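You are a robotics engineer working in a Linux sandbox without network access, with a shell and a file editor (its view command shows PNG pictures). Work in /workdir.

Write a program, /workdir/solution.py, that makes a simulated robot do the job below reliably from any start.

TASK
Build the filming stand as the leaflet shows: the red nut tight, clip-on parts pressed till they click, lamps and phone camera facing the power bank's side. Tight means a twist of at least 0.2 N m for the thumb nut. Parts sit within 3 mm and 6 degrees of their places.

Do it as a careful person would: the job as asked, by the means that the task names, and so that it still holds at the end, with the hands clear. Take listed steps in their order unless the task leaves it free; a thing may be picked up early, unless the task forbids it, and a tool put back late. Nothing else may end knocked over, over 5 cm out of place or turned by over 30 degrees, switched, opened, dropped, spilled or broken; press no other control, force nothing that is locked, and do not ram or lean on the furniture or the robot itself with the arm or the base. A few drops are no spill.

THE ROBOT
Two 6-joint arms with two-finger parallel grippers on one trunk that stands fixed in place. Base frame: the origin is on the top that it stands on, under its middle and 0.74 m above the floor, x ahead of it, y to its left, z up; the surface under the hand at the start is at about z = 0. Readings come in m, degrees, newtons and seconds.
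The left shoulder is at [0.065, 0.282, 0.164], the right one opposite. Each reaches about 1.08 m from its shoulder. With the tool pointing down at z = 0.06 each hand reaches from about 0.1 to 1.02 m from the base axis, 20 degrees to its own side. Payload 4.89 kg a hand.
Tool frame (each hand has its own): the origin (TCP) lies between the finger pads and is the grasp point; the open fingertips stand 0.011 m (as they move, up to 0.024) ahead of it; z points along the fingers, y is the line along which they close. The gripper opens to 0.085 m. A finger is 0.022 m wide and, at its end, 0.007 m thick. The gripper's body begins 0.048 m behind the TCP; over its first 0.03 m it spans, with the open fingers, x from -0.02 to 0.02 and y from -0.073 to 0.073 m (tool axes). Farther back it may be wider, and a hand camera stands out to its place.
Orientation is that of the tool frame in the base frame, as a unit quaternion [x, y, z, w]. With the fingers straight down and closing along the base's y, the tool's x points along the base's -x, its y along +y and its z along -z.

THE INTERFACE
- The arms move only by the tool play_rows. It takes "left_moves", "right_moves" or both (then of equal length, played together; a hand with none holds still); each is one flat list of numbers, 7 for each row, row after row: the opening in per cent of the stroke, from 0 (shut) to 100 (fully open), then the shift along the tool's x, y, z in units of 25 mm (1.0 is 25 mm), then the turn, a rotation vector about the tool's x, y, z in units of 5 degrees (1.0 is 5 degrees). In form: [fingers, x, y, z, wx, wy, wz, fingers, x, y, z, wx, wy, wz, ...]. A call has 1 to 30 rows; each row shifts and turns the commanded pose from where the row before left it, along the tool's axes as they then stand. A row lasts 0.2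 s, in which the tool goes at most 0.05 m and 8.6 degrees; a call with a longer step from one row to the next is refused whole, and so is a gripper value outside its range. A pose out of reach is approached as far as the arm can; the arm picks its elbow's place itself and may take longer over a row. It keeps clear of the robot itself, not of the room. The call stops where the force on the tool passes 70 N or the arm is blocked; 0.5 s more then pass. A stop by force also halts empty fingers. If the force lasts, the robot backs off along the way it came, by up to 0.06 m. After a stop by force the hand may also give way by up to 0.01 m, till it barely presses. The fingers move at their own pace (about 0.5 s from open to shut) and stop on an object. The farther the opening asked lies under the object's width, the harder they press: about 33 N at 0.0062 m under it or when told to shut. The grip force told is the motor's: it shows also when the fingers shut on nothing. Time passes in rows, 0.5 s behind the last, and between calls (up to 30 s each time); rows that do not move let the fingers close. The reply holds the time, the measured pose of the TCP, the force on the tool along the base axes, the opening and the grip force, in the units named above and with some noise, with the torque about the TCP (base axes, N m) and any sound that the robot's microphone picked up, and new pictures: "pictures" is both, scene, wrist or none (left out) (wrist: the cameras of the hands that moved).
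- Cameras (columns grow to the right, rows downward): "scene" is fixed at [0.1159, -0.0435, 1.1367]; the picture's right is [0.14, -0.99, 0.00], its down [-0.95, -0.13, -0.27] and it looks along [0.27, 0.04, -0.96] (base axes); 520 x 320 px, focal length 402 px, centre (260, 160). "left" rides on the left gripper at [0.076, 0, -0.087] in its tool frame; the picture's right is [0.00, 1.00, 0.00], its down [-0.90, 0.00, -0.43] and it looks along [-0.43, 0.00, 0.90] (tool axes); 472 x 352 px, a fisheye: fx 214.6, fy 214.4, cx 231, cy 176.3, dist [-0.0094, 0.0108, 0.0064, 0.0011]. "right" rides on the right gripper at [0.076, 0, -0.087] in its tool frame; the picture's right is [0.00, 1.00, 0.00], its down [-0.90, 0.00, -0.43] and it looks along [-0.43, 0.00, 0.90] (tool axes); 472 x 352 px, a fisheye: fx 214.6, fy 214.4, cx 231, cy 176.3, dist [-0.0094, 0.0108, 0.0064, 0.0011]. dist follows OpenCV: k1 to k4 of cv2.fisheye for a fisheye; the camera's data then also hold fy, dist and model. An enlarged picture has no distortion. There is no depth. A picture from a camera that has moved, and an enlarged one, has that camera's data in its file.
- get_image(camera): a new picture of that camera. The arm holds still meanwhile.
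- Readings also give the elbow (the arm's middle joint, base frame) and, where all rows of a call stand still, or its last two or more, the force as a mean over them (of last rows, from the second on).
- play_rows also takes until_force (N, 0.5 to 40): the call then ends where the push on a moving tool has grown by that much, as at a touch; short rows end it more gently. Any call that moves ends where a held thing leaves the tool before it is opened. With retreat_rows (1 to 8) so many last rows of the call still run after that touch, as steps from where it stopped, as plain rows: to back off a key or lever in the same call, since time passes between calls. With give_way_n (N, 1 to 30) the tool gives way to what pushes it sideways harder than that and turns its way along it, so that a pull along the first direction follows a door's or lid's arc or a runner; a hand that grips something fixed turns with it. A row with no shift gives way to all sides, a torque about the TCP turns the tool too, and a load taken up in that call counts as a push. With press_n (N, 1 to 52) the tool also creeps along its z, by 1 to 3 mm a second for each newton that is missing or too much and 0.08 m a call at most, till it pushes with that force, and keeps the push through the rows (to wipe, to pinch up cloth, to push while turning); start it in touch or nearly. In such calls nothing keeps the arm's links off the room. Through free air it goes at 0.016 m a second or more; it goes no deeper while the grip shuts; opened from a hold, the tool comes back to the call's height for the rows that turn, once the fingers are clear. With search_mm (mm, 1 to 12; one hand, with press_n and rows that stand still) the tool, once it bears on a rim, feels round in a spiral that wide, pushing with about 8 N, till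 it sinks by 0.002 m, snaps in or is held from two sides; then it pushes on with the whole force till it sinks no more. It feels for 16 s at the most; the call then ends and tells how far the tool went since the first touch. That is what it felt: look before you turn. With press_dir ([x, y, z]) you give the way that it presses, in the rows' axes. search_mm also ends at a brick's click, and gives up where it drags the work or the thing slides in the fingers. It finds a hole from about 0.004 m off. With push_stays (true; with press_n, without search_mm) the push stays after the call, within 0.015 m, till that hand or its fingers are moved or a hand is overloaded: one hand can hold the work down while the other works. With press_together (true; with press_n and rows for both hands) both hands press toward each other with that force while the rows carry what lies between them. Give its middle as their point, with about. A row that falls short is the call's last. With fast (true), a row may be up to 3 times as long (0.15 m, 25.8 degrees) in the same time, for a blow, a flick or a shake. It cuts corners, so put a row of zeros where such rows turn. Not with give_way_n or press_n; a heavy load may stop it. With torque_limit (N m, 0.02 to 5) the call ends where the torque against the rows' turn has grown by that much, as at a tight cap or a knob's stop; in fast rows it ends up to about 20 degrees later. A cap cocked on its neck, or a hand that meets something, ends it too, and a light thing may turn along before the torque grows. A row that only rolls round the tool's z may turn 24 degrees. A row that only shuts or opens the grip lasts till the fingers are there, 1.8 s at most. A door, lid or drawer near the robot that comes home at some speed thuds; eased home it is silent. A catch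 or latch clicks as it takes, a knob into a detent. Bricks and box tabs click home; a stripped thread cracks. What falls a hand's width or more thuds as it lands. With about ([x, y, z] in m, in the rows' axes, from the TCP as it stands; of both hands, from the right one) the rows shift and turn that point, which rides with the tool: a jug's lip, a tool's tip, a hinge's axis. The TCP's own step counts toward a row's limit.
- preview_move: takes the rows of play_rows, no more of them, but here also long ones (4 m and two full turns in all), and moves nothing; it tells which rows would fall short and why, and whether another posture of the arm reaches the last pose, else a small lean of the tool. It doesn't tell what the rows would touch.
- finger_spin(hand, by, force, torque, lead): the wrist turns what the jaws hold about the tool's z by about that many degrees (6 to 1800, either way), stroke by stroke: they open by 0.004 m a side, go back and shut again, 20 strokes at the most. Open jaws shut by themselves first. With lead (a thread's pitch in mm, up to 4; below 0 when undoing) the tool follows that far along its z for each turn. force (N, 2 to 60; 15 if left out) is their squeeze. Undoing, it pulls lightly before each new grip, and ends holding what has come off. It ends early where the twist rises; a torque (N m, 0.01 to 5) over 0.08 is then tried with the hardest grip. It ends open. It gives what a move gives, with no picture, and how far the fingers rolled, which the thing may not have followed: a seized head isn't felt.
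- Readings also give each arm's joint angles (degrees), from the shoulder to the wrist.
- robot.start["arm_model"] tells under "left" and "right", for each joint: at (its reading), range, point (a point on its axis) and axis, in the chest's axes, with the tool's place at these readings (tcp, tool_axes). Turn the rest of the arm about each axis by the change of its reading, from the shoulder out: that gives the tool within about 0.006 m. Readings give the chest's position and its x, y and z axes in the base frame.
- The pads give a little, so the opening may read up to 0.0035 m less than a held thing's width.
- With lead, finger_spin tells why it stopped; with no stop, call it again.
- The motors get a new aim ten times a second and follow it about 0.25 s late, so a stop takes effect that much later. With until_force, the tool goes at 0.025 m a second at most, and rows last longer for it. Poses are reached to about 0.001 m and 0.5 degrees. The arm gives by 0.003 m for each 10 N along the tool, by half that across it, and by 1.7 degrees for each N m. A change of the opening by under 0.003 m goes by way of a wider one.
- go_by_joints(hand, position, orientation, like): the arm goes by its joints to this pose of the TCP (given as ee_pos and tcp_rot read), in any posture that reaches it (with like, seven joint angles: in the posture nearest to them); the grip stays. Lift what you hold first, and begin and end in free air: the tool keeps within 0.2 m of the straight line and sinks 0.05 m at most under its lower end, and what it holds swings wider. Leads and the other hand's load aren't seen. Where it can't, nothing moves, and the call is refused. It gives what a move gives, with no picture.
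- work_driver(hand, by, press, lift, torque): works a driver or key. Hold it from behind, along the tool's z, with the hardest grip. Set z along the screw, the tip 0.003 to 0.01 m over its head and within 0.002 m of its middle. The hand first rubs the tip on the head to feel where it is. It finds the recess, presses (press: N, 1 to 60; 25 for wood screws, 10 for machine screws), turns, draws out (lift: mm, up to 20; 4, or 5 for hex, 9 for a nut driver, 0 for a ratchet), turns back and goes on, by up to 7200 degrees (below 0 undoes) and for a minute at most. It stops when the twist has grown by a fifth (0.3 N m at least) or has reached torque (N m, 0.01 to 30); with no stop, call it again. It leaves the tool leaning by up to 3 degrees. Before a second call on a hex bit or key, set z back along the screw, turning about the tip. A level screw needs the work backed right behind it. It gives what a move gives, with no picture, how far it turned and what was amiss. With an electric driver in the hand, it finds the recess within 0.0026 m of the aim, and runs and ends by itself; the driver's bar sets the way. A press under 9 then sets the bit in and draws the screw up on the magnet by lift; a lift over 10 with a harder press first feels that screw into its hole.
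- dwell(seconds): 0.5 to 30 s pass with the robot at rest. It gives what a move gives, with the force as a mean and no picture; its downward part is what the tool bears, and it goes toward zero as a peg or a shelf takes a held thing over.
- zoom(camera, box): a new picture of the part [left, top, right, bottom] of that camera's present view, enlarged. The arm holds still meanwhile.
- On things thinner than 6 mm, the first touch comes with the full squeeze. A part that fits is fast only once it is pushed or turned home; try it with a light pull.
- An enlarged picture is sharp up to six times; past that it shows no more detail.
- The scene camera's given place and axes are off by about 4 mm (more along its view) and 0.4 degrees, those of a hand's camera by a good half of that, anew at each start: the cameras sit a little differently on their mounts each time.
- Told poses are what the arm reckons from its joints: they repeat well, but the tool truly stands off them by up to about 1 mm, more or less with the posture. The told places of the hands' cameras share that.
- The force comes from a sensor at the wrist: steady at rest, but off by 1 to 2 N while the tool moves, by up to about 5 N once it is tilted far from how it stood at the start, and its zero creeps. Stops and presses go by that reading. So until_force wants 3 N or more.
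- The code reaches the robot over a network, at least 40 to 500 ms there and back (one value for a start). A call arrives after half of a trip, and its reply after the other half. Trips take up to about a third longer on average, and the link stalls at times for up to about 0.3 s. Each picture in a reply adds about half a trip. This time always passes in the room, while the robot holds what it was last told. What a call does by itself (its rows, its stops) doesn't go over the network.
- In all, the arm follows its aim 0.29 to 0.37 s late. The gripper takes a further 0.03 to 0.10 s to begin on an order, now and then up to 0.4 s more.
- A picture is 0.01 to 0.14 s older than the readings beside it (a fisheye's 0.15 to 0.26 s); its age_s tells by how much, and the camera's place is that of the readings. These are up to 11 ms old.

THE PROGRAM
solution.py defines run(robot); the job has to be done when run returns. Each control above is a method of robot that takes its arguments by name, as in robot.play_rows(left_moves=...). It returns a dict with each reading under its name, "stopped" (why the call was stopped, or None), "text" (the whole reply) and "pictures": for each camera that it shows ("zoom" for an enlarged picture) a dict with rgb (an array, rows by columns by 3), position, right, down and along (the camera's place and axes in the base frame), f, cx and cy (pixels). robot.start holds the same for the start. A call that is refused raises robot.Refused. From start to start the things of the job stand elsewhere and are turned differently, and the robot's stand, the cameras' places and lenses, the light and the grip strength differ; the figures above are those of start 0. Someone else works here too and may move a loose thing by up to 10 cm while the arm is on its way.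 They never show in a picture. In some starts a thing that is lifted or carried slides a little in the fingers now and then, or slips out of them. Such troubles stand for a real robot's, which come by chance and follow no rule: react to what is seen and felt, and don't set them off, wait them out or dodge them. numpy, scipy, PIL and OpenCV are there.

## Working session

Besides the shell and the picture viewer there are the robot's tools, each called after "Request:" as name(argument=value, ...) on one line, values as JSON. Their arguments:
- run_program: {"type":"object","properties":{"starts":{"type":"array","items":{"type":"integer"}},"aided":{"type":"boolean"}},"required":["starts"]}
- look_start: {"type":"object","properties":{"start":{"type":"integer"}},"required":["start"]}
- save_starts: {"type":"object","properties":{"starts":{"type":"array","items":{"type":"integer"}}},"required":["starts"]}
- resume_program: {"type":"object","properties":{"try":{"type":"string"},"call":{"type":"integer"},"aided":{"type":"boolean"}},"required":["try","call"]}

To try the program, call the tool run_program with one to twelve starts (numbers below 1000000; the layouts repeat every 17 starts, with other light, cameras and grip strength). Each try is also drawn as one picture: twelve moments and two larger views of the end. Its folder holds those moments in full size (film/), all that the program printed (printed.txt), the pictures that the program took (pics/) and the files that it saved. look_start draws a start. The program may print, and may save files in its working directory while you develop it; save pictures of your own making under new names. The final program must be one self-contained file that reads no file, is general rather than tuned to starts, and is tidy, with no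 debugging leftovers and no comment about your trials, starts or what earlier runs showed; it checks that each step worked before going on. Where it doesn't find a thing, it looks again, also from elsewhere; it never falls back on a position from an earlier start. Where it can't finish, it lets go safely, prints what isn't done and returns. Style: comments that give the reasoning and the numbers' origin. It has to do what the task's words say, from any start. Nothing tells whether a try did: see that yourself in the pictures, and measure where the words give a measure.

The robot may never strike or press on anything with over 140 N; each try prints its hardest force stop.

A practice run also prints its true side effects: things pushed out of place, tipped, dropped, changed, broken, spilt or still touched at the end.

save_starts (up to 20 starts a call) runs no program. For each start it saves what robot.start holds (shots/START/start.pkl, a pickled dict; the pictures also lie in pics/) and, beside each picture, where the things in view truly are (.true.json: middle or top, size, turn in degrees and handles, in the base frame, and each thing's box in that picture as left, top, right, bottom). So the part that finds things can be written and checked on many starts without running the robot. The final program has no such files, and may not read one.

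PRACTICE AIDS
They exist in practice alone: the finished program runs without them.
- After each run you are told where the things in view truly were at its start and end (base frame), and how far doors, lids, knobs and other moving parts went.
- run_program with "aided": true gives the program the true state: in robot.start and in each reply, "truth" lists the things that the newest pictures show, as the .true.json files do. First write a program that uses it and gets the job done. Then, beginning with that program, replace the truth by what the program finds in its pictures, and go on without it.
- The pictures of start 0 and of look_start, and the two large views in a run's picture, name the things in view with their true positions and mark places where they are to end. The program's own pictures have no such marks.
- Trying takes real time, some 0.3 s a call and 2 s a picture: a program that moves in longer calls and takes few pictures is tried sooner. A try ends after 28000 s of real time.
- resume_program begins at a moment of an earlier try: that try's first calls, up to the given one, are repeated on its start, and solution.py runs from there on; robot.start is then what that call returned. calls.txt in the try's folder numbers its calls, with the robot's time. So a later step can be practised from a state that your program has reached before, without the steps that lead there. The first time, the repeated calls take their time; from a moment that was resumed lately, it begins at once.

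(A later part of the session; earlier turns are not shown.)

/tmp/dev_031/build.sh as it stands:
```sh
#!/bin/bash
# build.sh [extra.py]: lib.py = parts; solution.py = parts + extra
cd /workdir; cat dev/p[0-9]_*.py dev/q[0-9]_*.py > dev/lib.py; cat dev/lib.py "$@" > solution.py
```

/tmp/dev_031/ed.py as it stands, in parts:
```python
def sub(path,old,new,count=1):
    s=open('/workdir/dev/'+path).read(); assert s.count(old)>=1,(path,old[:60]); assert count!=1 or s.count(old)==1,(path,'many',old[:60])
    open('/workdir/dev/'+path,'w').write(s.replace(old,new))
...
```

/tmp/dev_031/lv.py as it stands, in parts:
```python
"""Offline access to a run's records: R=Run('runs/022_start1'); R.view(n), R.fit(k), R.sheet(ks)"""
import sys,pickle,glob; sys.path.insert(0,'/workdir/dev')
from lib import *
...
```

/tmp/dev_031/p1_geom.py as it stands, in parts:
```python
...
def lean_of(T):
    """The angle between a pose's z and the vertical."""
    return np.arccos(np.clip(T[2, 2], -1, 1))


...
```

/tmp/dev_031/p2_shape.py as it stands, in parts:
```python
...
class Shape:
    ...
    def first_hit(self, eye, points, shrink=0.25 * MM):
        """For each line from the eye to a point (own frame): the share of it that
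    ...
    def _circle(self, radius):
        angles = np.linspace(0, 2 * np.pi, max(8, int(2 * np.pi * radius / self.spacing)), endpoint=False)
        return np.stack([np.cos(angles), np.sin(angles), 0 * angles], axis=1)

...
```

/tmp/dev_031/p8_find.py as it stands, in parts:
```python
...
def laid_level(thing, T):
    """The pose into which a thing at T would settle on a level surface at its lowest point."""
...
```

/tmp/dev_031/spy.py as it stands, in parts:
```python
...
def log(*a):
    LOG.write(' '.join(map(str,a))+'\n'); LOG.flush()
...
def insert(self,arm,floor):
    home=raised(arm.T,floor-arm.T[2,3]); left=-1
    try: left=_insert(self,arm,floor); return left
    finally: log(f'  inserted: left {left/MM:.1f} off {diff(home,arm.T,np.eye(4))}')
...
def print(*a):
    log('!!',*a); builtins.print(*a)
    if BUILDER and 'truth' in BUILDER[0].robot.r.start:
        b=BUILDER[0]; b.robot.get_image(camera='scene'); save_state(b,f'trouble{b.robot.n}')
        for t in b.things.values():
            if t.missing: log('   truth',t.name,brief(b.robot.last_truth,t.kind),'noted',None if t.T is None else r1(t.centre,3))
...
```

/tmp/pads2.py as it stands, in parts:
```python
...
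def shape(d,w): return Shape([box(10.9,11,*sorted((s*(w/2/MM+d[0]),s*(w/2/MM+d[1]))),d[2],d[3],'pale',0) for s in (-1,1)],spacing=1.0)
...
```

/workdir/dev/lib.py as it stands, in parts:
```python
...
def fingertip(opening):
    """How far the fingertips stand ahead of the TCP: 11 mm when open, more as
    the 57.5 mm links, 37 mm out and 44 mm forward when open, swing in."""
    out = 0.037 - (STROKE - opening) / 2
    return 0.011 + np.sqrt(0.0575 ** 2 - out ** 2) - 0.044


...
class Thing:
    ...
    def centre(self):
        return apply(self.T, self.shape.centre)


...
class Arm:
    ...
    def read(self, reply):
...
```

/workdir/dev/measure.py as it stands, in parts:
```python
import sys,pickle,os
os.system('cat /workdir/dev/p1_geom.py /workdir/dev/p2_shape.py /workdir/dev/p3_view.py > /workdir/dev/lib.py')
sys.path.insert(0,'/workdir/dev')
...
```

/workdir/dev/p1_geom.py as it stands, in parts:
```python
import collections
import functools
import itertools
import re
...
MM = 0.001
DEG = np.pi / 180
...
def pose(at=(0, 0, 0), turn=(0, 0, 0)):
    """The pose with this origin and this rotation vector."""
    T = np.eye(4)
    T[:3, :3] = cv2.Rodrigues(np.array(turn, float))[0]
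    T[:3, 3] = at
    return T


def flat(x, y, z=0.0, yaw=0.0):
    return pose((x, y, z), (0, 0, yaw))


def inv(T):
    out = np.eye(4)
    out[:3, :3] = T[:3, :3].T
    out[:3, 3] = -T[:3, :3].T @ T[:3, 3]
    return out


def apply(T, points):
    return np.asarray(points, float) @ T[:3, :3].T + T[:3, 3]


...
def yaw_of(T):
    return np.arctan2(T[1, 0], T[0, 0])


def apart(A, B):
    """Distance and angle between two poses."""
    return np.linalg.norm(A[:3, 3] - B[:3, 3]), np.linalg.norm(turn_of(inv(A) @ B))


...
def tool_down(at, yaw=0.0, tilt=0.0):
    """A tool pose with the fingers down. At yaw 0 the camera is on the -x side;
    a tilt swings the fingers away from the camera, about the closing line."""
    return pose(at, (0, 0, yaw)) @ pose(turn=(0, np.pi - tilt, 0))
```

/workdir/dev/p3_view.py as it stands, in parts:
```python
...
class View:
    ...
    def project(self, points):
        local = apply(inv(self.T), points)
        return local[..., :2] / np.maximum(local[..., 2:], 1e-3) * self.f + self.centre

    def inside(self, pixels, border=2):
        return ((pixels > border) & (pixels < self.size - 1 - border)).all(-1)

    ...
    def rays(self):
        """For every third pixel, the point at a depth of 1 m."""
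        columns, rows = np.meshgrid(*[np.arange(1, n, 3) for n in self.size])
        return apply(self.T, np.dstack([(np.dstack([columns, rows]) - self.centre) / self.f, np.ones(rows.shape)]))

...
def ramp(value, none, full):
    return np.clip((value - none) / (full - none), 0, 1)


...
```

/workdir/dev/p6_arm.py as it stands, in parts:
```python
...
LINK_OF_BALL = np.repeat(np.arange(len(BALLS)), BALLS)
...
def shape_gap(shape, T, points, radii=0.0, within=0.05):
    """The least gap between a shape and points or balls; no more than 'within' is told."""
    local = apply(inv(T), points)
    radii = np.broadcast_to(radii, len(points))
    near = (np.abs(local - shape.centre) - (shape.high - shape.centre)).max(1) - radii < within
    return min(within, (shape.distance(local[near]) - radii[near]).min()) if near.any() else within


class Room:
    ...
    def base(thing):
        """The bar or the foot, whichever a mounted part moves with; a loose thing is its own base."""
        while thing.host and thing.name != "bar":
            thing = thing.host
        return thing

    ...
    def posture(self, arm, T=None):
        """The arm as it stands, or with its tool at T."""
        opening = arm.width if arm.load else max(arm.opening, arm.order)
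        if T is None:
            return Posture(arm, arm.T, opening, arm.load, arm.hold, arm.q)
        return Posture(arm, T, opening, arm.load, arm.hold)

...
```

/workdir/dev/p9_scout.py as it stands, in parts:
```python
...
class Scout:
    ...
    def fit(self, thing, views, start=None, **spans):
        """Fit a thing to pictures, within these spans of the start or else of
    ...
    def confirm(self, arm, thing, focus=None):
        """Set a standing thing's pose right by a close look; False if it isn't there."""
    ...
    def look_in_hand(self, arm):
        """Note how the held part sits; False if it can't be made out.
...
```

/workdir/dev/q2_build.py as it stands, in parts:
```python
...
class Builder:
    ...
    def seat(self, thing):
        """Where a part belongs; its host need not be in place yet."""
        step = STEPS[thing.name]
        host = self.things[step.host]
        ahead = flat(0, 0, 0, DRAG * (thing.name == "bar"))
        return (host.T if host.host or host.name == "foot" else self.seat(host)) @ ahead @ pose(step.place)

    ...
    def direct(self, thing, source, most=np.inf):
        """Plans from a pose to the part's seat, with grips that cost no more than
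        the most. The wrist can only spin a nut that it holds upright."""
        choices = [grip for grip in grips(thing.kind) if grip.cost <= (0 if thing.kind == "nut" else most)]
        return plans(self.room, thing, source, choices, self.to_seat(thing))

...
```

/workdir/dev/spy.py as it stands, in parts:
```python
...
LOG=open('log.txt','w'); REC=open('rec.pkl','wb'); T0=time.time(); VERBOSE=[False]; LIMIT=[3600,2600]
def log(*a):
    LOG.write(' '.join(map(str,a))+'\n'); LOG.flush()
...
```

```bash
cd /workdir; cat > /tmp/e2.py <<'E'
import sys; sys.path.insert(0,'/workdir/dev')
from ed import sub,cut
sub('p1_geom.py','''import collections
import functools
''','''"""Build the filming stand as its leaflet shows it.

The parts are modelled from boxes and discs. They are found by their colours and
outlines in the pictures, and placed exactly by fitting the models' edges to
close-ups by the hands' cameras. The same models keep the arms clear of the room.

Each part is then taken, looked at in the hand and over its seat, let in by feel,
and seen in its place before the next one is begun; the catches are counted by ear.
A part that was moved or has slipped out is looked for again. One that can't be
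mounted as it lies is stood up or passed to the other hand first.

Lengths are in m and angles in radians, unless a comment says otherwise.
"""
import collections
import functools
''')
sub('spy.py','def log(*a):','def lean_of(T): return np.arccos(np.clip(T[2, 2], -1, 1))\ndef log(*a):')
E
python3 /tmp/e2.py; dev/build.sh; python3 /tmp/unused.py; tail -8 solution.py; awk 'length>130{print FILENAME":"FNR": "$0}' dev/p*.py dev/q*.py | head -c 3000; grep -n "lean_of" dev/flow.py dev/fake.py dev/recover.py dev/x_run.py dev/x_drop2.py dev/lv.py | head -c 1000
```

```text
2589 lines; >130: 12 >140: 0 max 138
    builder = Builder(robot)
    for task in (builder.build, *(functools.partial(builder.stand_clear, arm) for arm in builder.room.arms.values())):
        try:
            task()
        except (Trouble, robot.Refused) as trouble:
            builder.faults.append(str(trouble))
    left = [f"the {name} isn't mounted" for name in STEPS if not builder.things[name].host]
    print("Not done: " + "; ".join(builder.faults + left) + "." if builder.faults or left else "The stand is built.")
dev/p6_arm.py:49:         if self.load and ("left the" in (self.reply["stopped"] or "") or self.opening < max(self.width - 0.004, 0.4 * self.width)):
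dev/p6_arm.py:338:                 up, down = (climb(T, low + dice.exponential(0.08), dice.integers(3) / 2) for T, low in zip((aside[-1], goal), lows))
dev/p9_scout.py:98:         _, merit, T = max((locate(whole, views, others, area, rests, self.decoys[thing]) for rests in ways), key=lambda find: find[0])
dev/p9_scout.py:204:             fits = [self.fit(thing, views, start=raised(thing.T, height), z=0.002, x=0.0015, y=0.0015, rx=2 * DEG, ry=2 * DEG, rz=2 * DEG)
dev/p9_scout.py:229:             fits = [Fit(thing.shape, T, views, freedoms(moved(axes, apply(T, thing.shape.centre) - pivot), **spans), others, searched)
dev/q1_plan.py:210:     return min(cameras, shape_gap(shape_a, A, apply(B, points_b), within=0.01), shape_gap(shape_b, B, apply(A, points_a), within=0.01))
dev/q1_plan.py:225:         takers = [Posture(other, backed(T @ H, d), opened(width_there), thing if d == 0 else None, inv(H)) for d in (0, WELL_BACK)]
dev/q1_plan.py:226:         if all(room.gap(one, posture, things) > TRAVEL_GAP + 0.005 for one, pair in ((arm, givers), (other, takers)) for posture in pair):
dev/q1_plan.py:227:             gaps = [ball_gap(a[0].balls, part) for a, b in ((givers, takers), (takers, givers)) for part in (b[0].links, b[1].balls)]
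dev/q2_build.py:85:             yield from itertools.islice(plans(self.room, thing, thing.T, choices, functools.partial(to_hand, any_grip=any_grip)), 6)
dev/q2_build.py:131:         # A filter that lies flat shows the pads less edge than the tool may stand off, so their tips are set to bear on the table.
dev/q2_build.py:514:             if near and self.things["bar"] in loose[:loose.index(thing)] and not any(True for _ in self.direct(thing, thing.T, 2)):
```

```bash
cd /workdir; awk 'length>120{print FILENAME":"FNR": "$0}' dev/p*.py dev/q*.py | head -c 14000; awk 'length>120' solution.py | wc -l
```

```text
dev/p2_shape.py:137:                 n = sine * towards + np.sqrt(1 - sine ** 2) * self._circle(radius) @ [across, np.cross(towards, across), towards]
dev/p3_view.py:33:         return self.inside(self.project(centres), -0.7 * reach * self.f / np.maximum(depth, 0.05)[..., None]) & (depth > 0.03)
dev/p3_view.py:52:                 self.known[key] = near, shape.first_hit(apply(inv(T), self.eye), apply(inv(T), self.rays[near]), -margin)[0]
dev/p3_view.py:100:         tints = {name: ramp(strength, *span) * ramp(np.abs(np.angle(chroma / np.exp(1j * hue * DEG))) / DEG, 2 * wide, wide)
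dev/p6_arm.py:49:         if self.load and ("left the" in (self.reply["stopped"] or "") or self.opening < max(self.width - 0.004, 0.4 * self.width)):
dev/p6_arm.py:265:                 if left < need and left < shape_gap(shape, T, self.posture(arm).links[LINK_OF_BALL > 0, :3], radii) - MM:
dev/p6_arm.py:337:                 aside = [moved(start, shift) for shift in np.linspace(0, (*dice.normal(0, 0.04, 2), 0), 5)[:1 + k % 2 * 4]]
dev/p6_arm.py:338:                 up, down = (climb(T, low + dice.exponential(0.08), dice.integers(3) / 2) for T, low in zip((aside[-1], goal), lows))
dev/p7_eyes.py:68:         fit = max((Fit(strips, moved(arm.T, d * MM * ray), views, free) for d in range(-8, 9, 4)), key=lambda f: f.score)
dev/p8_find.py:18:     return np.column_stack([np.sqrt(1 - height ** 2)[:, None] * np.column_stack([np.cos(angle), np.sin(angle)]), height])
dev/p8_find.py:115:     # It may lie under the bar as well as on it, but nothing stays on the steep leaflet, whose print looks like the parts.
dev/p8_find.py:129:             return spin.as_matrix() @ rest[:, :3, :3], np.column_stack([xy, rest[:, 2, :3] @ shape.centre + rest[:, 2, 3]])
dev/p8_find.py:153:         if k == 8 and np.ptp(yaws) > np.pi:  # The parts look much the same turned round or over, so that is tried with the best.
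dev/p8_find.py:154:             over = [(R[:4] * signs, at[:4] + (R[:4] - R[:4] * signs) @ skin.mean(0)) for signs in FLIPS[:1 if rests else 3]]
dev/p8_find.py:223:         for start, askew in [(guess, thing.kind == "bar")] if rests else [(laid_level(thing, guess), False), (guess, True)]:
dev/p9_scout.py:46:         homes = {arm: self.lookout(room.pose_by_base(arm, arm.q[0], 0.42, 0.44, 0)[:3, 3]) for arm in room.arms.values()}
dev/p9_scout.py:76:         """The area in which a thing is looked for first: the flat parts stand in the block, the bar's rest by the bar."""
dev/p9_scout.py:93:         """Search an area of these pictures for a thing that stands as it did at first or, if it may have fallen, anyhow."""
dev/p9_scout.py:98:         _, merit, T = max((locate(whole, views, others, area, rests, self.decoys[thing]) for rests in ways), key=lambda find: find[0])
dev/p9_scout.py:99:         if thing.shape.round.all() and abs(T[2, 2]) < 0.9:  # A round part that lies is gripped along its y, so that is set level.
dev/p9_scout.py:111:             for arm, height, turn in itertools.product(arms, 0.1 + 0.8 * half + np.array([0, 0.07, 0.14]), (0, 40, -40)):
dev/p9_scout.py:148:         """Close-ups of a thing about a point of it, with room for these shifts: of a large one a wide and a narrow one."""
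dev/p9_scout.py:176:         # The search may stick at a shadow's edge, or overlook a thin part's short ends; so it is begun again round about.
dev/p9_scout.py:177:         shifts = np.array([(0, 0), (2, 0), (-2, 0), (4, 0), (-4, 0), (0, 3), (0, -3)]) @ flat(0, 0, 0, yaw_of(base.T))[:3, :2].T
dev/p9_scout.py:204:             fits = [self.fit(thing, views, start=raised(thing.T, height), z=0.002, x=0.0015, y=0.0015, rx=2 * DEG, ry=2 * DEG, rz=2 * DEG)
dev/p9_scout.py:208:             sure = fit.seen > 0.3 and fit.score > 0.5 and np.hypot(*off[:2]) < 0.003 and apart(fit.T, thing.T)[1] < 5 * DEG
dev/p9_scout.py:229:             fits = [Fit(thing.shape, T, views, freedoms(moved(axes, apply(T, thing.shape.centre) - pivot), **spans), others, searched)
dev/p9_scout.py:233:         # The narrower picture is the sharper one, and nearly always does. A true hold gets 0.6 to 0.95, a false one under 0.6.
dev/p9_scout.py:242:             free = best([T] + turns * (merit < 0.55), 4, x=0.008, z=0.008, ry=12 * DEG, y=0.6 * MM, rx=0.5 * DEG, rz=0.5 * DEG)
dev/q1_plan.py:85:             start, end = np.max([face.min(0) for face in faces], axis=0), np.min([face.max(0) for face in faces], axis=0)
dev/q1_plan.py:88:                 G = pose(middle + R @ (side, (low + high) / 2, tip - fingertip(high - low)), Rotation.from_matrix(R).as_rotvec())
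dev/q1_plan.py:90:                 cost += 1.5 * sum(abs(width - high + low) < 0.003 and abs(steep - up @ z) < 0.05 for width, steep in thing.misses)
dev/q1_plan.py:122:     free = any(all(room.gap(arm, Posture(arm, tool, width, thing, inv(G)), others) > 0.002 for tool in way) for way in ways)
dev/q1_plan.py:182:     """Ways to push a part with the shut fingertips to where it has more room: (arm, the tool's pose behind it, the shift)."""
dev/q1_plan.py:195:             at = tool_down((*thing.centre[:2], 0), np.arctan2(*way[1::-1]) + yaw * DEG, tilt * DEG) @ pose((0, 0, -fingertip(0)))
dev/q1_plan.py:210:     return min(cameras, shape_gap(shape_a, A, apply(B, points_b), within=0.01), shape_gap(shape_b, B, apply(A, points_a), within=0.01))
dev/q1_plan.py:214:     """Poses in mid-air at which this hand can hold a thing at G and the other one at H, the lowest and easiest first."""
dev/q1_plan.py:216:     for turn, at in zip(Rotation.random(1500, dice).as_rotvec(), dice.uniform((0.25, -0.3, 0.08), (0.56, 0.3, 0.4), (1500, 3))):
dev/q1_plan.py:224:         givers = [Posture(arm, backed(T @ G, d), opened(width), thing if d == 0 else None, inv(G)) for d in (0, WELL_BACK)]
dev/q1_plan.py:225:         takers = [Posture(other, backed(T @ H, d), opened(width_there), thing if d == 0 else None, inv(H)) for d in (0, WELL_BACK)]
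dev/q1_plan.py:226:         if all(room.gap(one, posture, things) > TRAVEL_GAP + 0.005 for one, pair in ((arm, givers), (other, takers)) for posture in pair):
dev/q1_plan.py:227:             gaps = [ball_gap(a[0].balls, part) for a, b in ((givers, takers), (takers, givers)) for part in (b[0].links, b[1].balls)]
dev/q2_build.py:85:             yield from itertools.islice(plans(self.room, thing, thing.T, choices, functools.partial(to_hand, any_grip=any_grip)), 6)
dev/q2_build.py:131:         # A filter that lies flat shows the pads less edge than the tool may stand off, so their tips are set to bear on the table.
dev/q2_build.py:137:         # They press their hardest at 6.2 mm under the width. Shutting on after a miss would drive their tips into the table.
dev/q2_build.py:195:         ways = [itertools.islice(self.handovers(arm, thing, inv(arm.hold), arm.width, any_grip), 6) for any_grip in (False, True)]
dev/q2_build.py:258:             in_view = [(thing.shape, T @ arm.hold), (gripper(round(arm.width / MM))[0], T)] + room.standing(self.things[host])
dev/q2_build.py:280:             if self.scout.look_in_hand(arm) and self.scout.confirm(arm, host, apply(self.seat(thing), (0, 0, 0.7 * depth))):
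dev/q2_build.py:304:             # Should the column's catch have sprung meanwhile, the count stays short; then a click near home is the part's.
dev/q2_build.py:324:         # The nut sinks by 2.4 mm onto the stud's tip, and has to be turned from there. Thin parts drop in by themselves.
dev/q2_build.py:455:         """Press what hasn't clicked, and see that the part is in its place; by a glance first, if an arm stands over it."""
dev/q2_build.py:514:             if near and self.things["bar"] in loose[:loose.index(thing)] and not any(True for _ in self.direct(thing, thing.T, 2)):
52
```

```bash
cd /workdir; rm -rf /tmp/dev_032pre; cp -r dev /tmp/dev_032pre; cat > /tmp/wrap.py <<'E'
import glob,textwrap,re,ast
W=120
def wrap(line):
    ind=len(line)-len(line.lstrip()); s=line.strip()
    if s.startswith('#'):
        n=len(s)//2+12
        return [' '*ind+'# '+x for x in textwrap.wrap(s[2:],n+8)]
    if s.startswith('"""'):
        return [' '*ind+x for x in textwrap.wrap(s,len(s)//2+20)]
    m=re.match(r'^(.*:)  (# .*)$',line)
    if m: return [' '*ind+m.group(2),m.group(1)]
    stack=[];c=[];q=False
    for i,ch in enumerate(line):
        if ch=='"': q=not q
        if q: continue
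        if ch in '([{': stack.append(i)
        elif ch in ')]}':
            if stack: stack.pop()
        elif ch==' ' and stack:
            rest=line[i+1:]
            kind=0 if rest.startswith('for ') and 'for' not in line[stack[-1]:i].split() else 1 if line[i-1]==',' or rest.startswith(('or ','and ','+ ','if ','for ')) else None
            if kind is None: continue
            a,b=line[:i],' '*(stack[-1]+1)+rest
            if len(a)<=W and len(b)<=W: c.append(((len(stack),kind,abs(len(a)-len(b))),[a,b]))
    return min(c)[1] if c else None
for f in sorted(glob.glob('dev/p[0-9]_*.py')+glob.glob('dev/q[0-9]_*.py')):
    out=[]
    for k,l in enumerate(open(f).read().split('\n')):
        if len(l)>W:
            w=wrap(l)
            if w is None: print('HAND',f,l); out.append(l)
            else: out+=w; print('\n'.join(w))
        else: out.append(l)
    open(f,'w').write('\n'.join(out))
E
python3 /tmp/wrap.py | head -c 14000
```

```text
                n = sine * towards + np.sqrt(1 - sine ** 2) * self._circle(radius) @ [across, np.cross(towards, across),
                                                                                      towards]
        return self.inside(self.project(centres),
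                           -0.7 * reach * self.f / np.maximum(depth, 0.05)[..., None]) & (depth > 0.03)
                self.known[key] = near, shape.first_hit(apply(inv(T), self.eye),
                                                        apply(inv(T), self.rays[near]), -margin)[0]
        tints = {name: ramp(strength, *span) * ramp(np.abs(np.angle(chroma / np.exp(1j * hue * DEG))) / DEG,
                                                    2 * wide, wide)
        if self.load and ("left the" in (self.reply["stopped"] or "")
                          or self.opening < max(self.width - 0.004, 0.4 * self.width)):
                if left < need and left < shape_gap(shape, T, self.posture(arm).links[LINK_OF_BALL > 0, :3],
                                                    radii) - MM:
                aside = [moved(start, shift)
                         for shift in np.linspace(0, (*dice.normal(0, 0.04, 2), 0), 5)[:1 + k % 2 * 4]]
                up, down = (climb(T, low + dice.exponential(0.08), dice.integers(3) / 2)
                            for T, low in zip((aside[-1], goal), lows))
        fit = max((Fit(strips, moved(arm.T, d * MM * ray), views, free) for d in range(-8, 9, 4)),
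                  key=lambda f: f.score)
    return np.column_stack([np.sqrt(1 - height ** 2)[:, None] * np.column_stack([np.cos(angle), np.sin(angle)]),
                            height])
    # It may lie under the bar as well as on it, but nothing stays on the steep
    # leaflet, whose print looks like the parts.
            return spin.as_matrix() @ rest[:, :3,
                                           :3], np.column_stack([xy, rest[:, 2, :3] @ shape.centre + rest[:, 2, 3]])
        # The parts look much the same turned round or over, so that is tried with the best.
        if k == 8 and np.ptp(yaws) > np.pi:
            over = [(R[:4] * signs, at[:4] + (R[:4] - R[:4] * signs) @ skin.mean(0))
                    for signs in FLIPS[:1 if rests else 3]]
        for start, askew in [(guess, thing.kind == "bar")] if rests else [(laid_level(thing, guess), False),
                                                                          (guess, True)]:
        homes = {arm: self.lookout(room.pose_by_base(arm, arm.q[0], 0.42, 0.44, 0)[:3, 3])
                 for arm in room.arms.values()}
        """The area in which a thing is looked for first: the flat parts stand in the
        block, the bar's rest by the bar."""
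        """Search an area of these pictures for a thing that stands as it did at first
        or, if it may have fallen, anyhow."""
        _, merit, T = max((locate(whole, views, others, area, rests, self.decoys[thing]) for rests in ways),
                          key=lambda find: find[0])
        # A round part that lies is gripped along its y, so that is set level.
        if thing.shape.round.all() and abs(T[2, 2]) < 0.9:
            for arm, height, turn in itertools.product(arms, 0.1 + 0.8 * half
                                                       + np.array([0, 0.07, 0.14]), (0, 40, -40)):
        """Close-ups of a thing about a point of it, with room for these shifts: of a
        large one a wide and a narrow one."""
        # The search may stick at a shadow's edge, or overlook a thin part's short
        # ends; so it is begun again round about.
        shifts = np.array([(0, 0), (2, 0), (-2, 0), (4, 0), (-4, 0), (0, 3), (0, -3)]) @ flat(0, 0, 0,
                                                                                              yaw_of(base.T))[:3, :2].T
            fits = [self.fit(thing, views, start=raised(thing.T, height), z=0.002,
                             x=0.0015, y=0.0015, rx=2 * DEG, ry=2 * DEG, rz=2 * DEG)
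            sure = fit.seen > 0.3 and fit.score > 0.5 and np.hypot(*off[:2]) < 0.003 and apart(fit.T,
                                                                                               thing.T)[1] < 5 * DEG
            fits = [Fit(thing.shape, T, views,
                        freedoms(moved(axes, apply(T, thing.shape.centre) - pivot), **spans), others, searched)
        # The narrower picture is the sharper one, and nearly always does. A true hold
        # gets 0.6 to 0.95, a false one under 0.6.
            free = best([T] + turns * (merit < 0.55), 4, x=0.008, z=0.008,
                        ry=12 * DEG, y=0.6 * MM, rx=0.5 * DEG, rz=0.5 * DEG)
            start, end = np.max([face.min(0) for face in faces],
                                axis=0), np.min([face.max(0) for face in faces], axis=0)
                G = pose(middle + R @ (side, (low + high) / 2, tip - fingertip(high - low)),
                         Rotation.from_matrix(R).as_rotvec())
                cost += 1.5 * sum(abs(width - high + low) < 0.003 and abs(steep - up @ z) < 0.05
                                  for width, steep in thing.misses)
    free = any(all(room.gap(arm, Posture(arm, tool, width, thing, inv(G)), others) > 0.002 for tool in way)
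               for way in ways)
    """Ways to push a part with the shut fingertips to where it has more room: (arm,
    the tool's pose behind it, the shift)."""
            at = tool_down((*thing.centre[:2], 0), np.arctan2(*way[1::-1])
                           + yaw * DEG, tilt * DEG) @ pose((0, 0, -fingertip(0)))
    return min(cameras, shape_gap(shape_a, A, apply(B, points_b), within=0.01),
               shape_gap(shape_b, B, apply(A, points_a), within=0.01))
    """Poses in mid-air at which this hand can hold a thing at G and the other one
    at H, the lowest and easiest first."""
    for turn, at in zip(Rotation.random(1500, dice).as_rotvec(),
                        dice.uniform((0.25, -0.3, 0.08), (0.56, 0.3, 0.4), (1500, 3))):
        givers = [Posture(arm, backed(T @ G, d), opened(width), thing if d == 0 else None, inv(G))
                  for d in (0, WELL_BACK)]
        takers = [Posture(other, backed(T @ H, d), opened(width_there), thing if d == 0 else None, inv(H))
                  for d in (0, WELL_BACK)]
        if all(room.gap(one, posture, things) > TRAVEL_GAP + 0.005
               for one, pair in ((arm, givers), (other, takers)) for posture in pair):
            gaps = [ball_gap(a[0].balls, part)
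                    for a, b in ((givers, takers), (takers, givers)) for part in (b[0].links, b[1].balls)]
            yield from itertools.islice(plans(self.room, thing, thing.T, choices,
                                              functools.partial(to_hand, any_grip=any_grip)), 6)
        # A filter that lies flat shows the pads less edge than the tool may stand off, so
        # their tips are set to bear on the table.
        # They press their hardest at 6.2 mm under the width. Shutting on after a miss
        # would drive their tips into the table.
        ways = [itertools.islice(self.handovers(arm, thing, inv(arm.hold), arm.width, any_grip), 6)
                for any_grip in (False, True)]
            in_view = [(thing.shape, T @ arm.hold),
                       (gripper(round(arm.width / MM))[0], T)] + room.standing(self.things[host])
            if self.scout.look_in_hand(arm) and self.scout.confirm(arm, host,
                                                                   apply(self.seat(thing), (0, 0, 0.7 * depth))):
            # Should the column's catch have sprung meanwhile, the count stays short;
            # then a click near home is the part's.
        # The nut sinks by 2.4 mm onto the stud's tip, and has to be turned from
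        # there. Thin parts drop in by themselves.
        """Press what hasn't clicked, and see that the part is in its place; by a
        glance first, if an arm stands over it."""
HAND dev/q2_build.py             if near and self.things["bar"] in loose[:loose.index(thing)] and not any(True for _ in self.direct(thing, thing.T, 2)):
```

```bash
cd /workdir; show(){ grep -n -B$3 -A$4 -F "$2" dev/$1; echo ---; }; show p2_shape.py "n = sine * towards" 6 3; show p3_view.py "return self.inside(self.project(centres)," 5 2; show p3_view.py "self.known[key] = near" 2 2; show p3_view.py "tints = {name" 3 2; show p6_arm.py "if left < need and left <" 5 2; show p8_find.py "return np.column_stack([np.sqrt(1 - height" 4 1; show p8_find.py "return spin.as_matrix() @ rest" 6 2; show p8_find.py "for start, askew in" 3 3; show p9_scout.py "for arm, height, turn in" 2 2; show p9_scout.py "shifts = np.array([(0, 0)" 0 3; show p9_scout.py "sure = fit.seen > 0.3" 5 3; show q1_plan.py "start, end = np.max(" 1 2; show q1_plan.py "at = tool_down((*thing.centre[:2], 0)" 2 2
```

```text
131-        found = [(p[facing], np.cross(n1, n2)[facing], outline[facing, 0], probe[facing])]
132-        for s in self.solids:
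133-            off = eye - (*(s["lo"] + s["hi"])[:2] / 2, s["lo"][2])
134-            if "ball" in s:
135-                radius, towards = s["ball"], unit(off)
136-                sine, across = radius / np.linalg.norm(off), unit(np.cross(off, (0.01, 0, 1)))
137:                n = sine * towards + np.sqrt(1 - sine ** 2) * self._circle(radius) @ [across, np.cross(towards, across),
138-                                                                                      towards]
139-                n = n[n[:, 2] > 0]
140-                q = eye - off + radius * n
---
28-        return ((pixels > border) & (pixels < self.size - 1 - border)).all(-1)
29-
30-    def shows(self, centres, reach):
31-        """Whether things of this reach about these centres are at least partly in the picture."""
32-        depth = (centres - self.eye) @ self.T[:3, 2]
33:        return self.inside(self.project(centres),
34-                           -0.7 * reach * self.f / np.maximum(depth, 0.05)[..., None]) & (depth > 0.03)
35-
---
51-            if key not in self.known:
52-                near = in_line(self.eye, self.rays, shape, T, margin)
53:                self.known[key] = near, shape.first_hit(apply(inv(T), self.eye),
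54-                                                        apply(inv(T), self.rays[near]), -margin)[0]
55-            near, depth = self.known[key]
---
99-        strength = np.abs(chroma)
100-        # Shadows reach down to 0.6 of the table's brightness, the dark parts up to 0.45.
101-        dim = ramp(level.max(2), -0.45, -0.72)
102:        tints = {name: ramp(strength, *span) * ramp(np.abs(np.angle(chroma / np.exp(1j * hue * DEG))) / DEG,
103-                                                    2 * wide, wide)
104-                 for name, (hue, wide, span) in HUES.items()}
---
261-            # Low things pass under the shoulder. The leaflet gets a wide berth, as only its print is measured.
262-            need = 0.03 if shape is SHAPES["leaflet"] else LINK_GAP * (shape.high[2] + T[2, 3] > 0.085)
263-            if (np.linalg.norm(moving[:, :3] - to, axis=1) - radii).min() < shape.reach + need:
264-                left = shape_gap(shape, T, moving[:, :3], radii, need)
265-                # An arm that stands closer than that already may still move away.
266:                if left < need and left < shape_gap(shape, T, self.posture(arm).links[LINK_OF_BALL > 0, :3],
267-                                                    radii) - MM:
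268-                    return -1.0
---
14-
15-
16-def sphere(count):
17-    height, angle = 2 * scatter(count)[:, 0] - 1, 2 * np.pi * scatter(count)[:, 1]
18:    return np.column_stack([np.sqrt(1 - height ** 2)[:, None] * np.column_stack([np.cos(angle), np.sin(angle)]),
19-                            height])
---
125-
126-    def draw(xy):
127-        count = len(xy)
128-        spin = Rotation.from_rotvec(np.outer(dice.uniform(*yaws, count), (0, 0, 1)))
129-        if rests:
130-            rest = np.array(rests)[dice.integers(len(rests), size=count)]
131:            return spin.as_matrix() @ rest[:, :3,
132-                                           :3], np.column_stack([xy, rest[:, 2, :3] @ shape.centre + rest[:, 2, 3]])
133-        # Half of the guesses lie flat on a face, the others lean.
---
225-        area, yaws = (0.5, *area[1:]), (-130 * DEG, -50 * DEG)
226-    for guess in guesses(shape, clues, others, area, rests, yaws):
227-        near = [view for view in views if view.shows(apply(guess, shape.centre), shape.reach)]
228:        for start, askew in [(guess, thing.kind == "bar")] if rests else [(laid_level(thing, guess), False),
229-                                                                          (guess, True)]:
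230-            fit = settle(thing, start, near, others, askew)
231-            points = apply(fit.T, thing.skin)
---
114-        views = []
115-        for side in (0, 120, -120):
116:            for arm, height, turn in itertools.product(arms, 0.1 + 0.8 * half
117-                                                       + np.array([0, 0.07, 0.14]), (0, 40, -40)):
118-                if self.visit(arm, flat(*centre, (side + turn) * DEG) @ tool_down((-0.055, 0, height), 0, 15 * DEG)):
---
185:        shifts = np.array([(0, 0), (2, 0), (-2, 0), (4, 0), (-4, 0), (0, 3), (0, -3)]) @ flat(0, 0, 0,
186-                                                                                              yaw_of(base.T))[:3, :2].T
187-        again = [self.fit(whole, views, moved(base.T, shift * MM), **dict(spans, x=0.002, y=0.002)) for shift in shifts]
188-        fit = surpassed(fit, again + [self.fit(whole, views, fit.T, **spans)], 0.05)
---
213-            fits = [self.fit(thing, views, start=raised(thing.T, height), z=0.002,
214-                             x=0.0015, y=0.0015, rx=2 * DEG, ry=2 * DEG, rz=2 * DEG)
215-                    for height in heights]
216-            fit = max(fits, key=lambda fit: fit.merit)
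217-            off = apply(fit.T, thing.shape.centre) - thing.centre
218:            sure = fit.seen > 0.3 and fit.score > 0.5 and np.hypot(*off[:2]) < 0.003 and apart(fit.T,
219-                                                                                               thing.T)[1] < 5 * DEG
220-            return off[2] if sure else None
221-
---
84-            faces = [held[abs(held[:, 1] - level) < 0.6 * MM][:, ::2] for level in (low, high)]
85:            start, end = np.max([face.min(0) for face in faces],
86-                                axis=0), np.min([face.max(0) for face in faces], axis=0)
87-            length, bite = np.linalg.norm(end - start), tip - start[1]
---
198-    for _, way, length in sorted(found, key=lambda shove: -shove[0])[:16]:
199-        for tilt, yaw, arm in itertools.product((0, 30, -30, 55, -55), range(0, 180, 30), room.arms.values()):
200:            at = tool_down((*thing.centre[:2], 0), np.arctan2(*way[1::-1])
201-                           + yaw * DEG, tilt * DEG) @ pose((0, 0, -fingertip(0)))
202-            at = raised(at, points[:, 2].min() + 0.7 * MM - apply(at, gripper(0)[1])[:, 2].min())
---
```

```bash
cd /workdir; cat > /tmp/e3.py <<'E'
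import sys; sys.path.insert(0,'/workdir/dev')
from ed import sub,cut
sub('p2_shape.py','''                n = sine * towards + np.sqrt(1 - sine ** 2) * self._circle(radius) @ [across, np.cross(towards, across),
                                                                                      towards]
''','''                axes = [across, np.cross(towards, across), towards]
                n = sine * towards + np.sqrt(1 - sine ** 2) * self._circle(radius) @ axes
''')
sub('p3_view.py','''        return self.inside(self.project(centres),
                           -0.7 * reach * self.f / np.maximum(depth, 0.05)[..., None]) & (depth > 0.03)
''','''        border = -0.7 * reach * self.f / np.maximum(depth, 0.05)[..., None]
        return self.inside(self.project(centres), border) & (depth > 0.03)
''')
sub('p3_view.py','''                self.known[key] = near, shape.first_hit(apply(inv(T), self.eye),
                                                        apply(inv(T), self.rays[near]), -margin)[0]
''','''                hits = shape.first_hit(apply(inv(T), self.eye), apply(inv(T), self.rays[near]), -margin)
                self.known[key] = near, hits[0]
''')
sub('p3_view.py','''        tints = {name: ramp(strength, *span) * ramp(np.abs(np.angle(chroma / np.exp(1j * hue * DEG))) / DEG,
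                                                    2 * wide, wide)
''','''        tints = {name: ramp(strength, *span)
                 * ramp(np.abs(np.angle(chroma / np.exp(1j * hue * DEG))) / DEG, 2 * wide, wide)
''')
sub('p6_arm.py','''                if left < need and left < shape_gap(shape, T, self.posture(arm).links[LINK_OF_BALL > 0, :3],
                                                    radii) - MM:
''','''                if (left < need
                        and left < shape_gap(shape, T, self.posture(arm).links[LINK_OF_BALL > 0, :3], radii) - MM):
''')
sub('p8_find.py','''    return np.column_stack([np.sqrt(1 - height ** 2)[:, None] * np.column_stack([np.cos(angle), np.sin(angle)]),
                            height])
''','''    radius = np.sqrt(1 - height ** 2)
    return np.column_stack([radius * np.cos(angle), radius * np.sin(angle), height])
''')
sub('p8_find.py','''            return spin.as_matrix() @ rest[:, :3,
                                           :3], np.column_stack([xy, rest[:, 2, :3] @ shape.centre + rest[:, 2, 3]])
''','''            heights = rest[:, 2, :3] @ shape.centre + rest[:, 2, 3]
            return spin.as_matrix() @ rest[:, :3, :3], np.column_stack([xy, heights])
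''')
sub('p8_find.py','''        for start, askew in [(guess, thing.kind == "bar")] if rests else [(laid_level(thing, guess), False),
                                                                          (guess, True)]:
''','''        starts = [(guess, thing.kind == "bar")] if rests else [(laid_level(thing, guess), False), (guess, True)]
        for start, askew in starts:
''')
sub('p9_scout.py','''        views = []
        for side in (0, 120, -120):
            for arm, height, turn in itertools.product(arms, 0.1 + 0.8 * half
                                                       + np.array([0, 0.07, 0.14]), (0, 40, -40)):
''','''        views, heights = [], 0.1 + 0.8 * half + np.array([0, 0.07, 0.14])
        for side in (0, 120, -120):
            for arm, height, turn in itertools.product(arms, heights, (0, 40, -40)):
''')
sub('p9_scout.py','''        shifts = np.array([(0, 0), (2, 0), (-2, 0), (4, 0), (-4, 0), (0, 3), (0, -3)]) @ flat(0, 0, 0,
                                                                                              yaw_of(base.T))[:3, :2].T
''','''        level = flat(0, 0, 0, yaw_of(base.T))[:3, :2]
        shifts = np.array([(0, 0), (2, 0), (-2, 0), (4, 0), (-4, 0), (0, 3), (0, -3)]) @ level.T
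''')
sub('p9_scout.py','''            sure = fit.seen > 0.3 and fit.score > 0.5 and np.hypot(*off[:2]) < 0.003 and apart(fit.T,
                                                                                               thing.T)[1] < 5 * DEG
            return off[2] if sure else None
''','''            lined_up = np.hypot(*off[:2]) < 0.003 and apart(fit.T, thing.T)[1] < 5 * DEG
            return off[2] if fit.seen > 0.3 and fit.score > 0.5 and lined_up else None
''')
sub('q1_plan.py','''            start, end = np.max([face.min(0) for face in faces],
                                axis=0), np.min([face.max(0) for face in faces], axis=0)
''','''            start = np.max([face.min(0) for face in faces], axis=0)
            end = np.min([face.max(0) for face in faces], axis=0)
''')
sub('q1_plan.py','''            at = tool_down((*thing.centre[:2], 0), np.arctan2(*way[1::-1])
                           + yaw * DEG, tilt * DEG) @ pose((0, 0, -fingertip(0)))
''','''            heading = np.arctan2(way[1], way[0]) + yaw * DEG
            at = tool_down((*thing.centre[:2], 0), heading, tilt * DEG) @ pose((0, 0, -fingertip(0)))
''')
sub('q2_build.py','''            if near and self.things["bar"] in loose[:loose.index(thing)] and not any(True for _ in self.direct(thing, thing.T, 2)):
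''','''            after_bar = self.things["bar"] in loose[:loose.index(thing)]
            if near and after_bar and not any(True for _ in self.direct(thing, thing.T, 2)):
''')
sub('q2_build.py','''            if self.scout.look_in_hand(arm) and self.scout.confirm(arm, host,
                                                                   apply(self.seat(thing), (0, 0, 0.7 * depth))):
''','''            mouth = apply(self.seat(thing), (0, 0, 0.7 * depth))
            if self.scout.look_in_hand(arm) and self.scout.confirm(arm, host, mouth):
''')
E
python3 /tmp/e3.py; grep -n "mouth\|heights\b\|\blevel\b" dev/p9_scout.py dev/q2_build.py dev/p8_find.py | head -c 3000; dev/build.sh; python3 /tmp/unused.py; export OMP_NUM_THREADS=1 OPENBLAS_NUM_THREADS=1; (timeout 280 python3 dev/flow.py 0 1 2 3 4 5 6 7 8 | tail -12 | head -c 1500) & (timeout 280 python3 dev/flow.py 9 10 11 12 13 14 15 16 | tail -12| head -c 1500); wait
```

```text
dev/p9_scout.py:103:        # A round part that lies is gripped along its y, so that is set level.
dev/p9_scout.py:114:        views, heights = [], 0.1 + 0.8 * half + np.array([0, 0.07, 0.14])
dev/p9_scout.py:116:            for arm, height, turn in itertools.product(arms, heights, (0, 40, -40)):
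dev/p9_scout.py:161:        its noted pose, along and about the level axes that lie along the thing."""
dev/p9_scout.py:184:        level = flat(0, 0, 0, yaw_of(base.T))[:3, :2]
dev/p9_scout.py:185:        shifts = np.array([(0, 0), (2, 0), (-2, 0), (4, 0), (-4, 0), (0, 3), (0, -3)]) @ level.T
dev/p9_scout.py:210:        def measure(views, heights):
dev/p9_scout.py:214:                    for height in heights]
dev/q2_build.py:285:            mouth = apply(self.seat(thing), (0, 0, 0.7 * depth))
dev/q2_build.py:286:            if self.scout.look_in_hand(arm) and self.scout.confirm(arm, host, mouth):
dev/p8_find.py:108:        return [heights[cells] - points[..., 2] for heights in (self.lower, self.upper)]
dev/p8_find.py:118:    level = [(s, T) for s, T in others if s is not SHAPES["leaflet"]]
dev/p8_find.py:119:    low = [(s, T) for s, T in level if T[2, 3] < 0.1 and s is not SHAPES["bar"]]
dev/p8_find.py:120:    grounds = [] if rests else [Relief(level), Relief(low)]
dev/p8_find.py:131:            heights = rest[:, 2, :3] @ shape.centre + rest[:, 2, 3]
dev/p8_find.py:132:            return spin.as_matrix() @ rest[:, :3, :3], np.column_stack([xy, heights])
dev/p8_find.py:136:        heights = sunk(R, np.pad(xy, ((0, 0), (0, 1)))).max(-1).reshape(4, count)
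dev/p8_find.py:137:        return R, np.column_stack([xy, np.choose(dice.integers(4, size=count), heights)])
dev/p8_find.py:195:    """The pose into which a thing at T would settle on a level surface at its lowest point."""
dev/p8_find.py:208:    """The fit of a thing that stands level, or else lies askew, within a few mm of the pose T."""
2639 lines; >130: 0 >140: 0 max 120
9 8s calls 333 power :l44 column:l36 bar:r56 nut:r27 cradle:r20/15 microp:r16 left l:r54 right :r54 windsh:r32 blue f:l3 orange:r3 phone:l8
10 7s calls 335 power :l44/15 column:l36 bar:l56 nut:r27 cradle:r20 microp:l16/15 left l:r54 right :r54 windsh:r32 blue f:l3 orange:l3 phone:l8
11 8s calls 342 power :r44/15 column:l36 bar:r56 nut:r27 cradle:r20 microp:l16 left l:r54 right :l54 windsh:r32 blue f:l3 orange:l3 phone:l8
12 12s calls 354 power :r44 column:r36 nut:r27/15 DOWN bar:l56 nut:r27 cradle:l20/15 microp:r16 left l:r54 right :r54 windsh:r32 blue f:l3 orange:l3 phone:l8
13 10s calls 337 power :l44 column:l36 bar:r56 nut:l27 cradle:r20 microp:r16 left l:r54 right :r54 windsh:r32 blue f:r3 orange:r3 phone:l8
14 7s calls 325 power :l44 column:l36 bar:l56 nut:l27 cradle:l20 microp:r16 left l:l54 right :r54 windsh:l32 blue f:l3 orange:l3 phone:l8
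15 6s calls 327 power :l44 column:r36 bar:r56 nut:r27 cradle:r20/15 microp:r16 left l:r54 right :r54 windsh:r32 blue f:l3 orange:l3 phone:l8
16 9s calls 329 power :l44 column:r36/15 bar:r56 nut:r27 cradle:r20 microp:r16 left l:r54 right :r54/30 windsh:l32/15 blue f:l3 orange:l3 phone:l8
0 7s calls 336 power :l44 column:l36 bar:l56 nut:r27 cradle:r20 microp:r16 left l:l54 right :r54 windsh:l32 blue f:l3 orange:l3 phone:l8
1 8s calls 330 power :r44 column:l36 bar:r56 nut:r27 cradle:r20 microp:r16 left l:r54 right :r54 windsh:r32/15 blue f:l3 orange:l3 phone:l8
2 7s calls 340 power :r44/15 column:l36 bar:r56 nut:r27 cradle:r20 microp:l16/15 left l:r54 right :r54 windsh:l32 blue f:l3 orange:l3 phone:l8
3 6s calls 340 power :r44 column:l36 bar:r56 nut:l27 cradle:l20/15 microp:r16 left l:l54 right :r54 windsh:r32 blue f:l3 orange:l3 phone:l8
4 7s calls 339 power :r44 column:l36 bar:r56 nut:l27 cradle:r20/30 microp:r16 left l:l54 right :r54 windsh:r32 blue f:l3 orange:l3 phone:l8
5 12s calls 360 power :l44 column:l36 nut:r27 DOWN bar:r56 nut:r27 cradle:l20 microp:r16 left l:l54 right :l54 windsh:r32 blue f:l3 orange:l3 phone:l8
6 8s calls 340 power :r44 column:l36 bar:r56 nut:r27 cradle:l20 microp:r16 left l:l54/15 right :r54 windsh:r32 blue f:l3 orange:l3 phone:l8
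7 10s calls 329 power :l44 column:l36 bar:r56 nut:r27 cradle:r20 microp:r16/15 left l:r54 right :r54 windsh:r32/15 blue f:l3 orange:l3 phone:l8
8 7s calls 326 power :l44 column:l36 bar:l56 nut:r27 cradle:r20 microp:r16 left l:r54 right :r54 windsh:r32 blue f:l3 orange:l3 phone:l8
```

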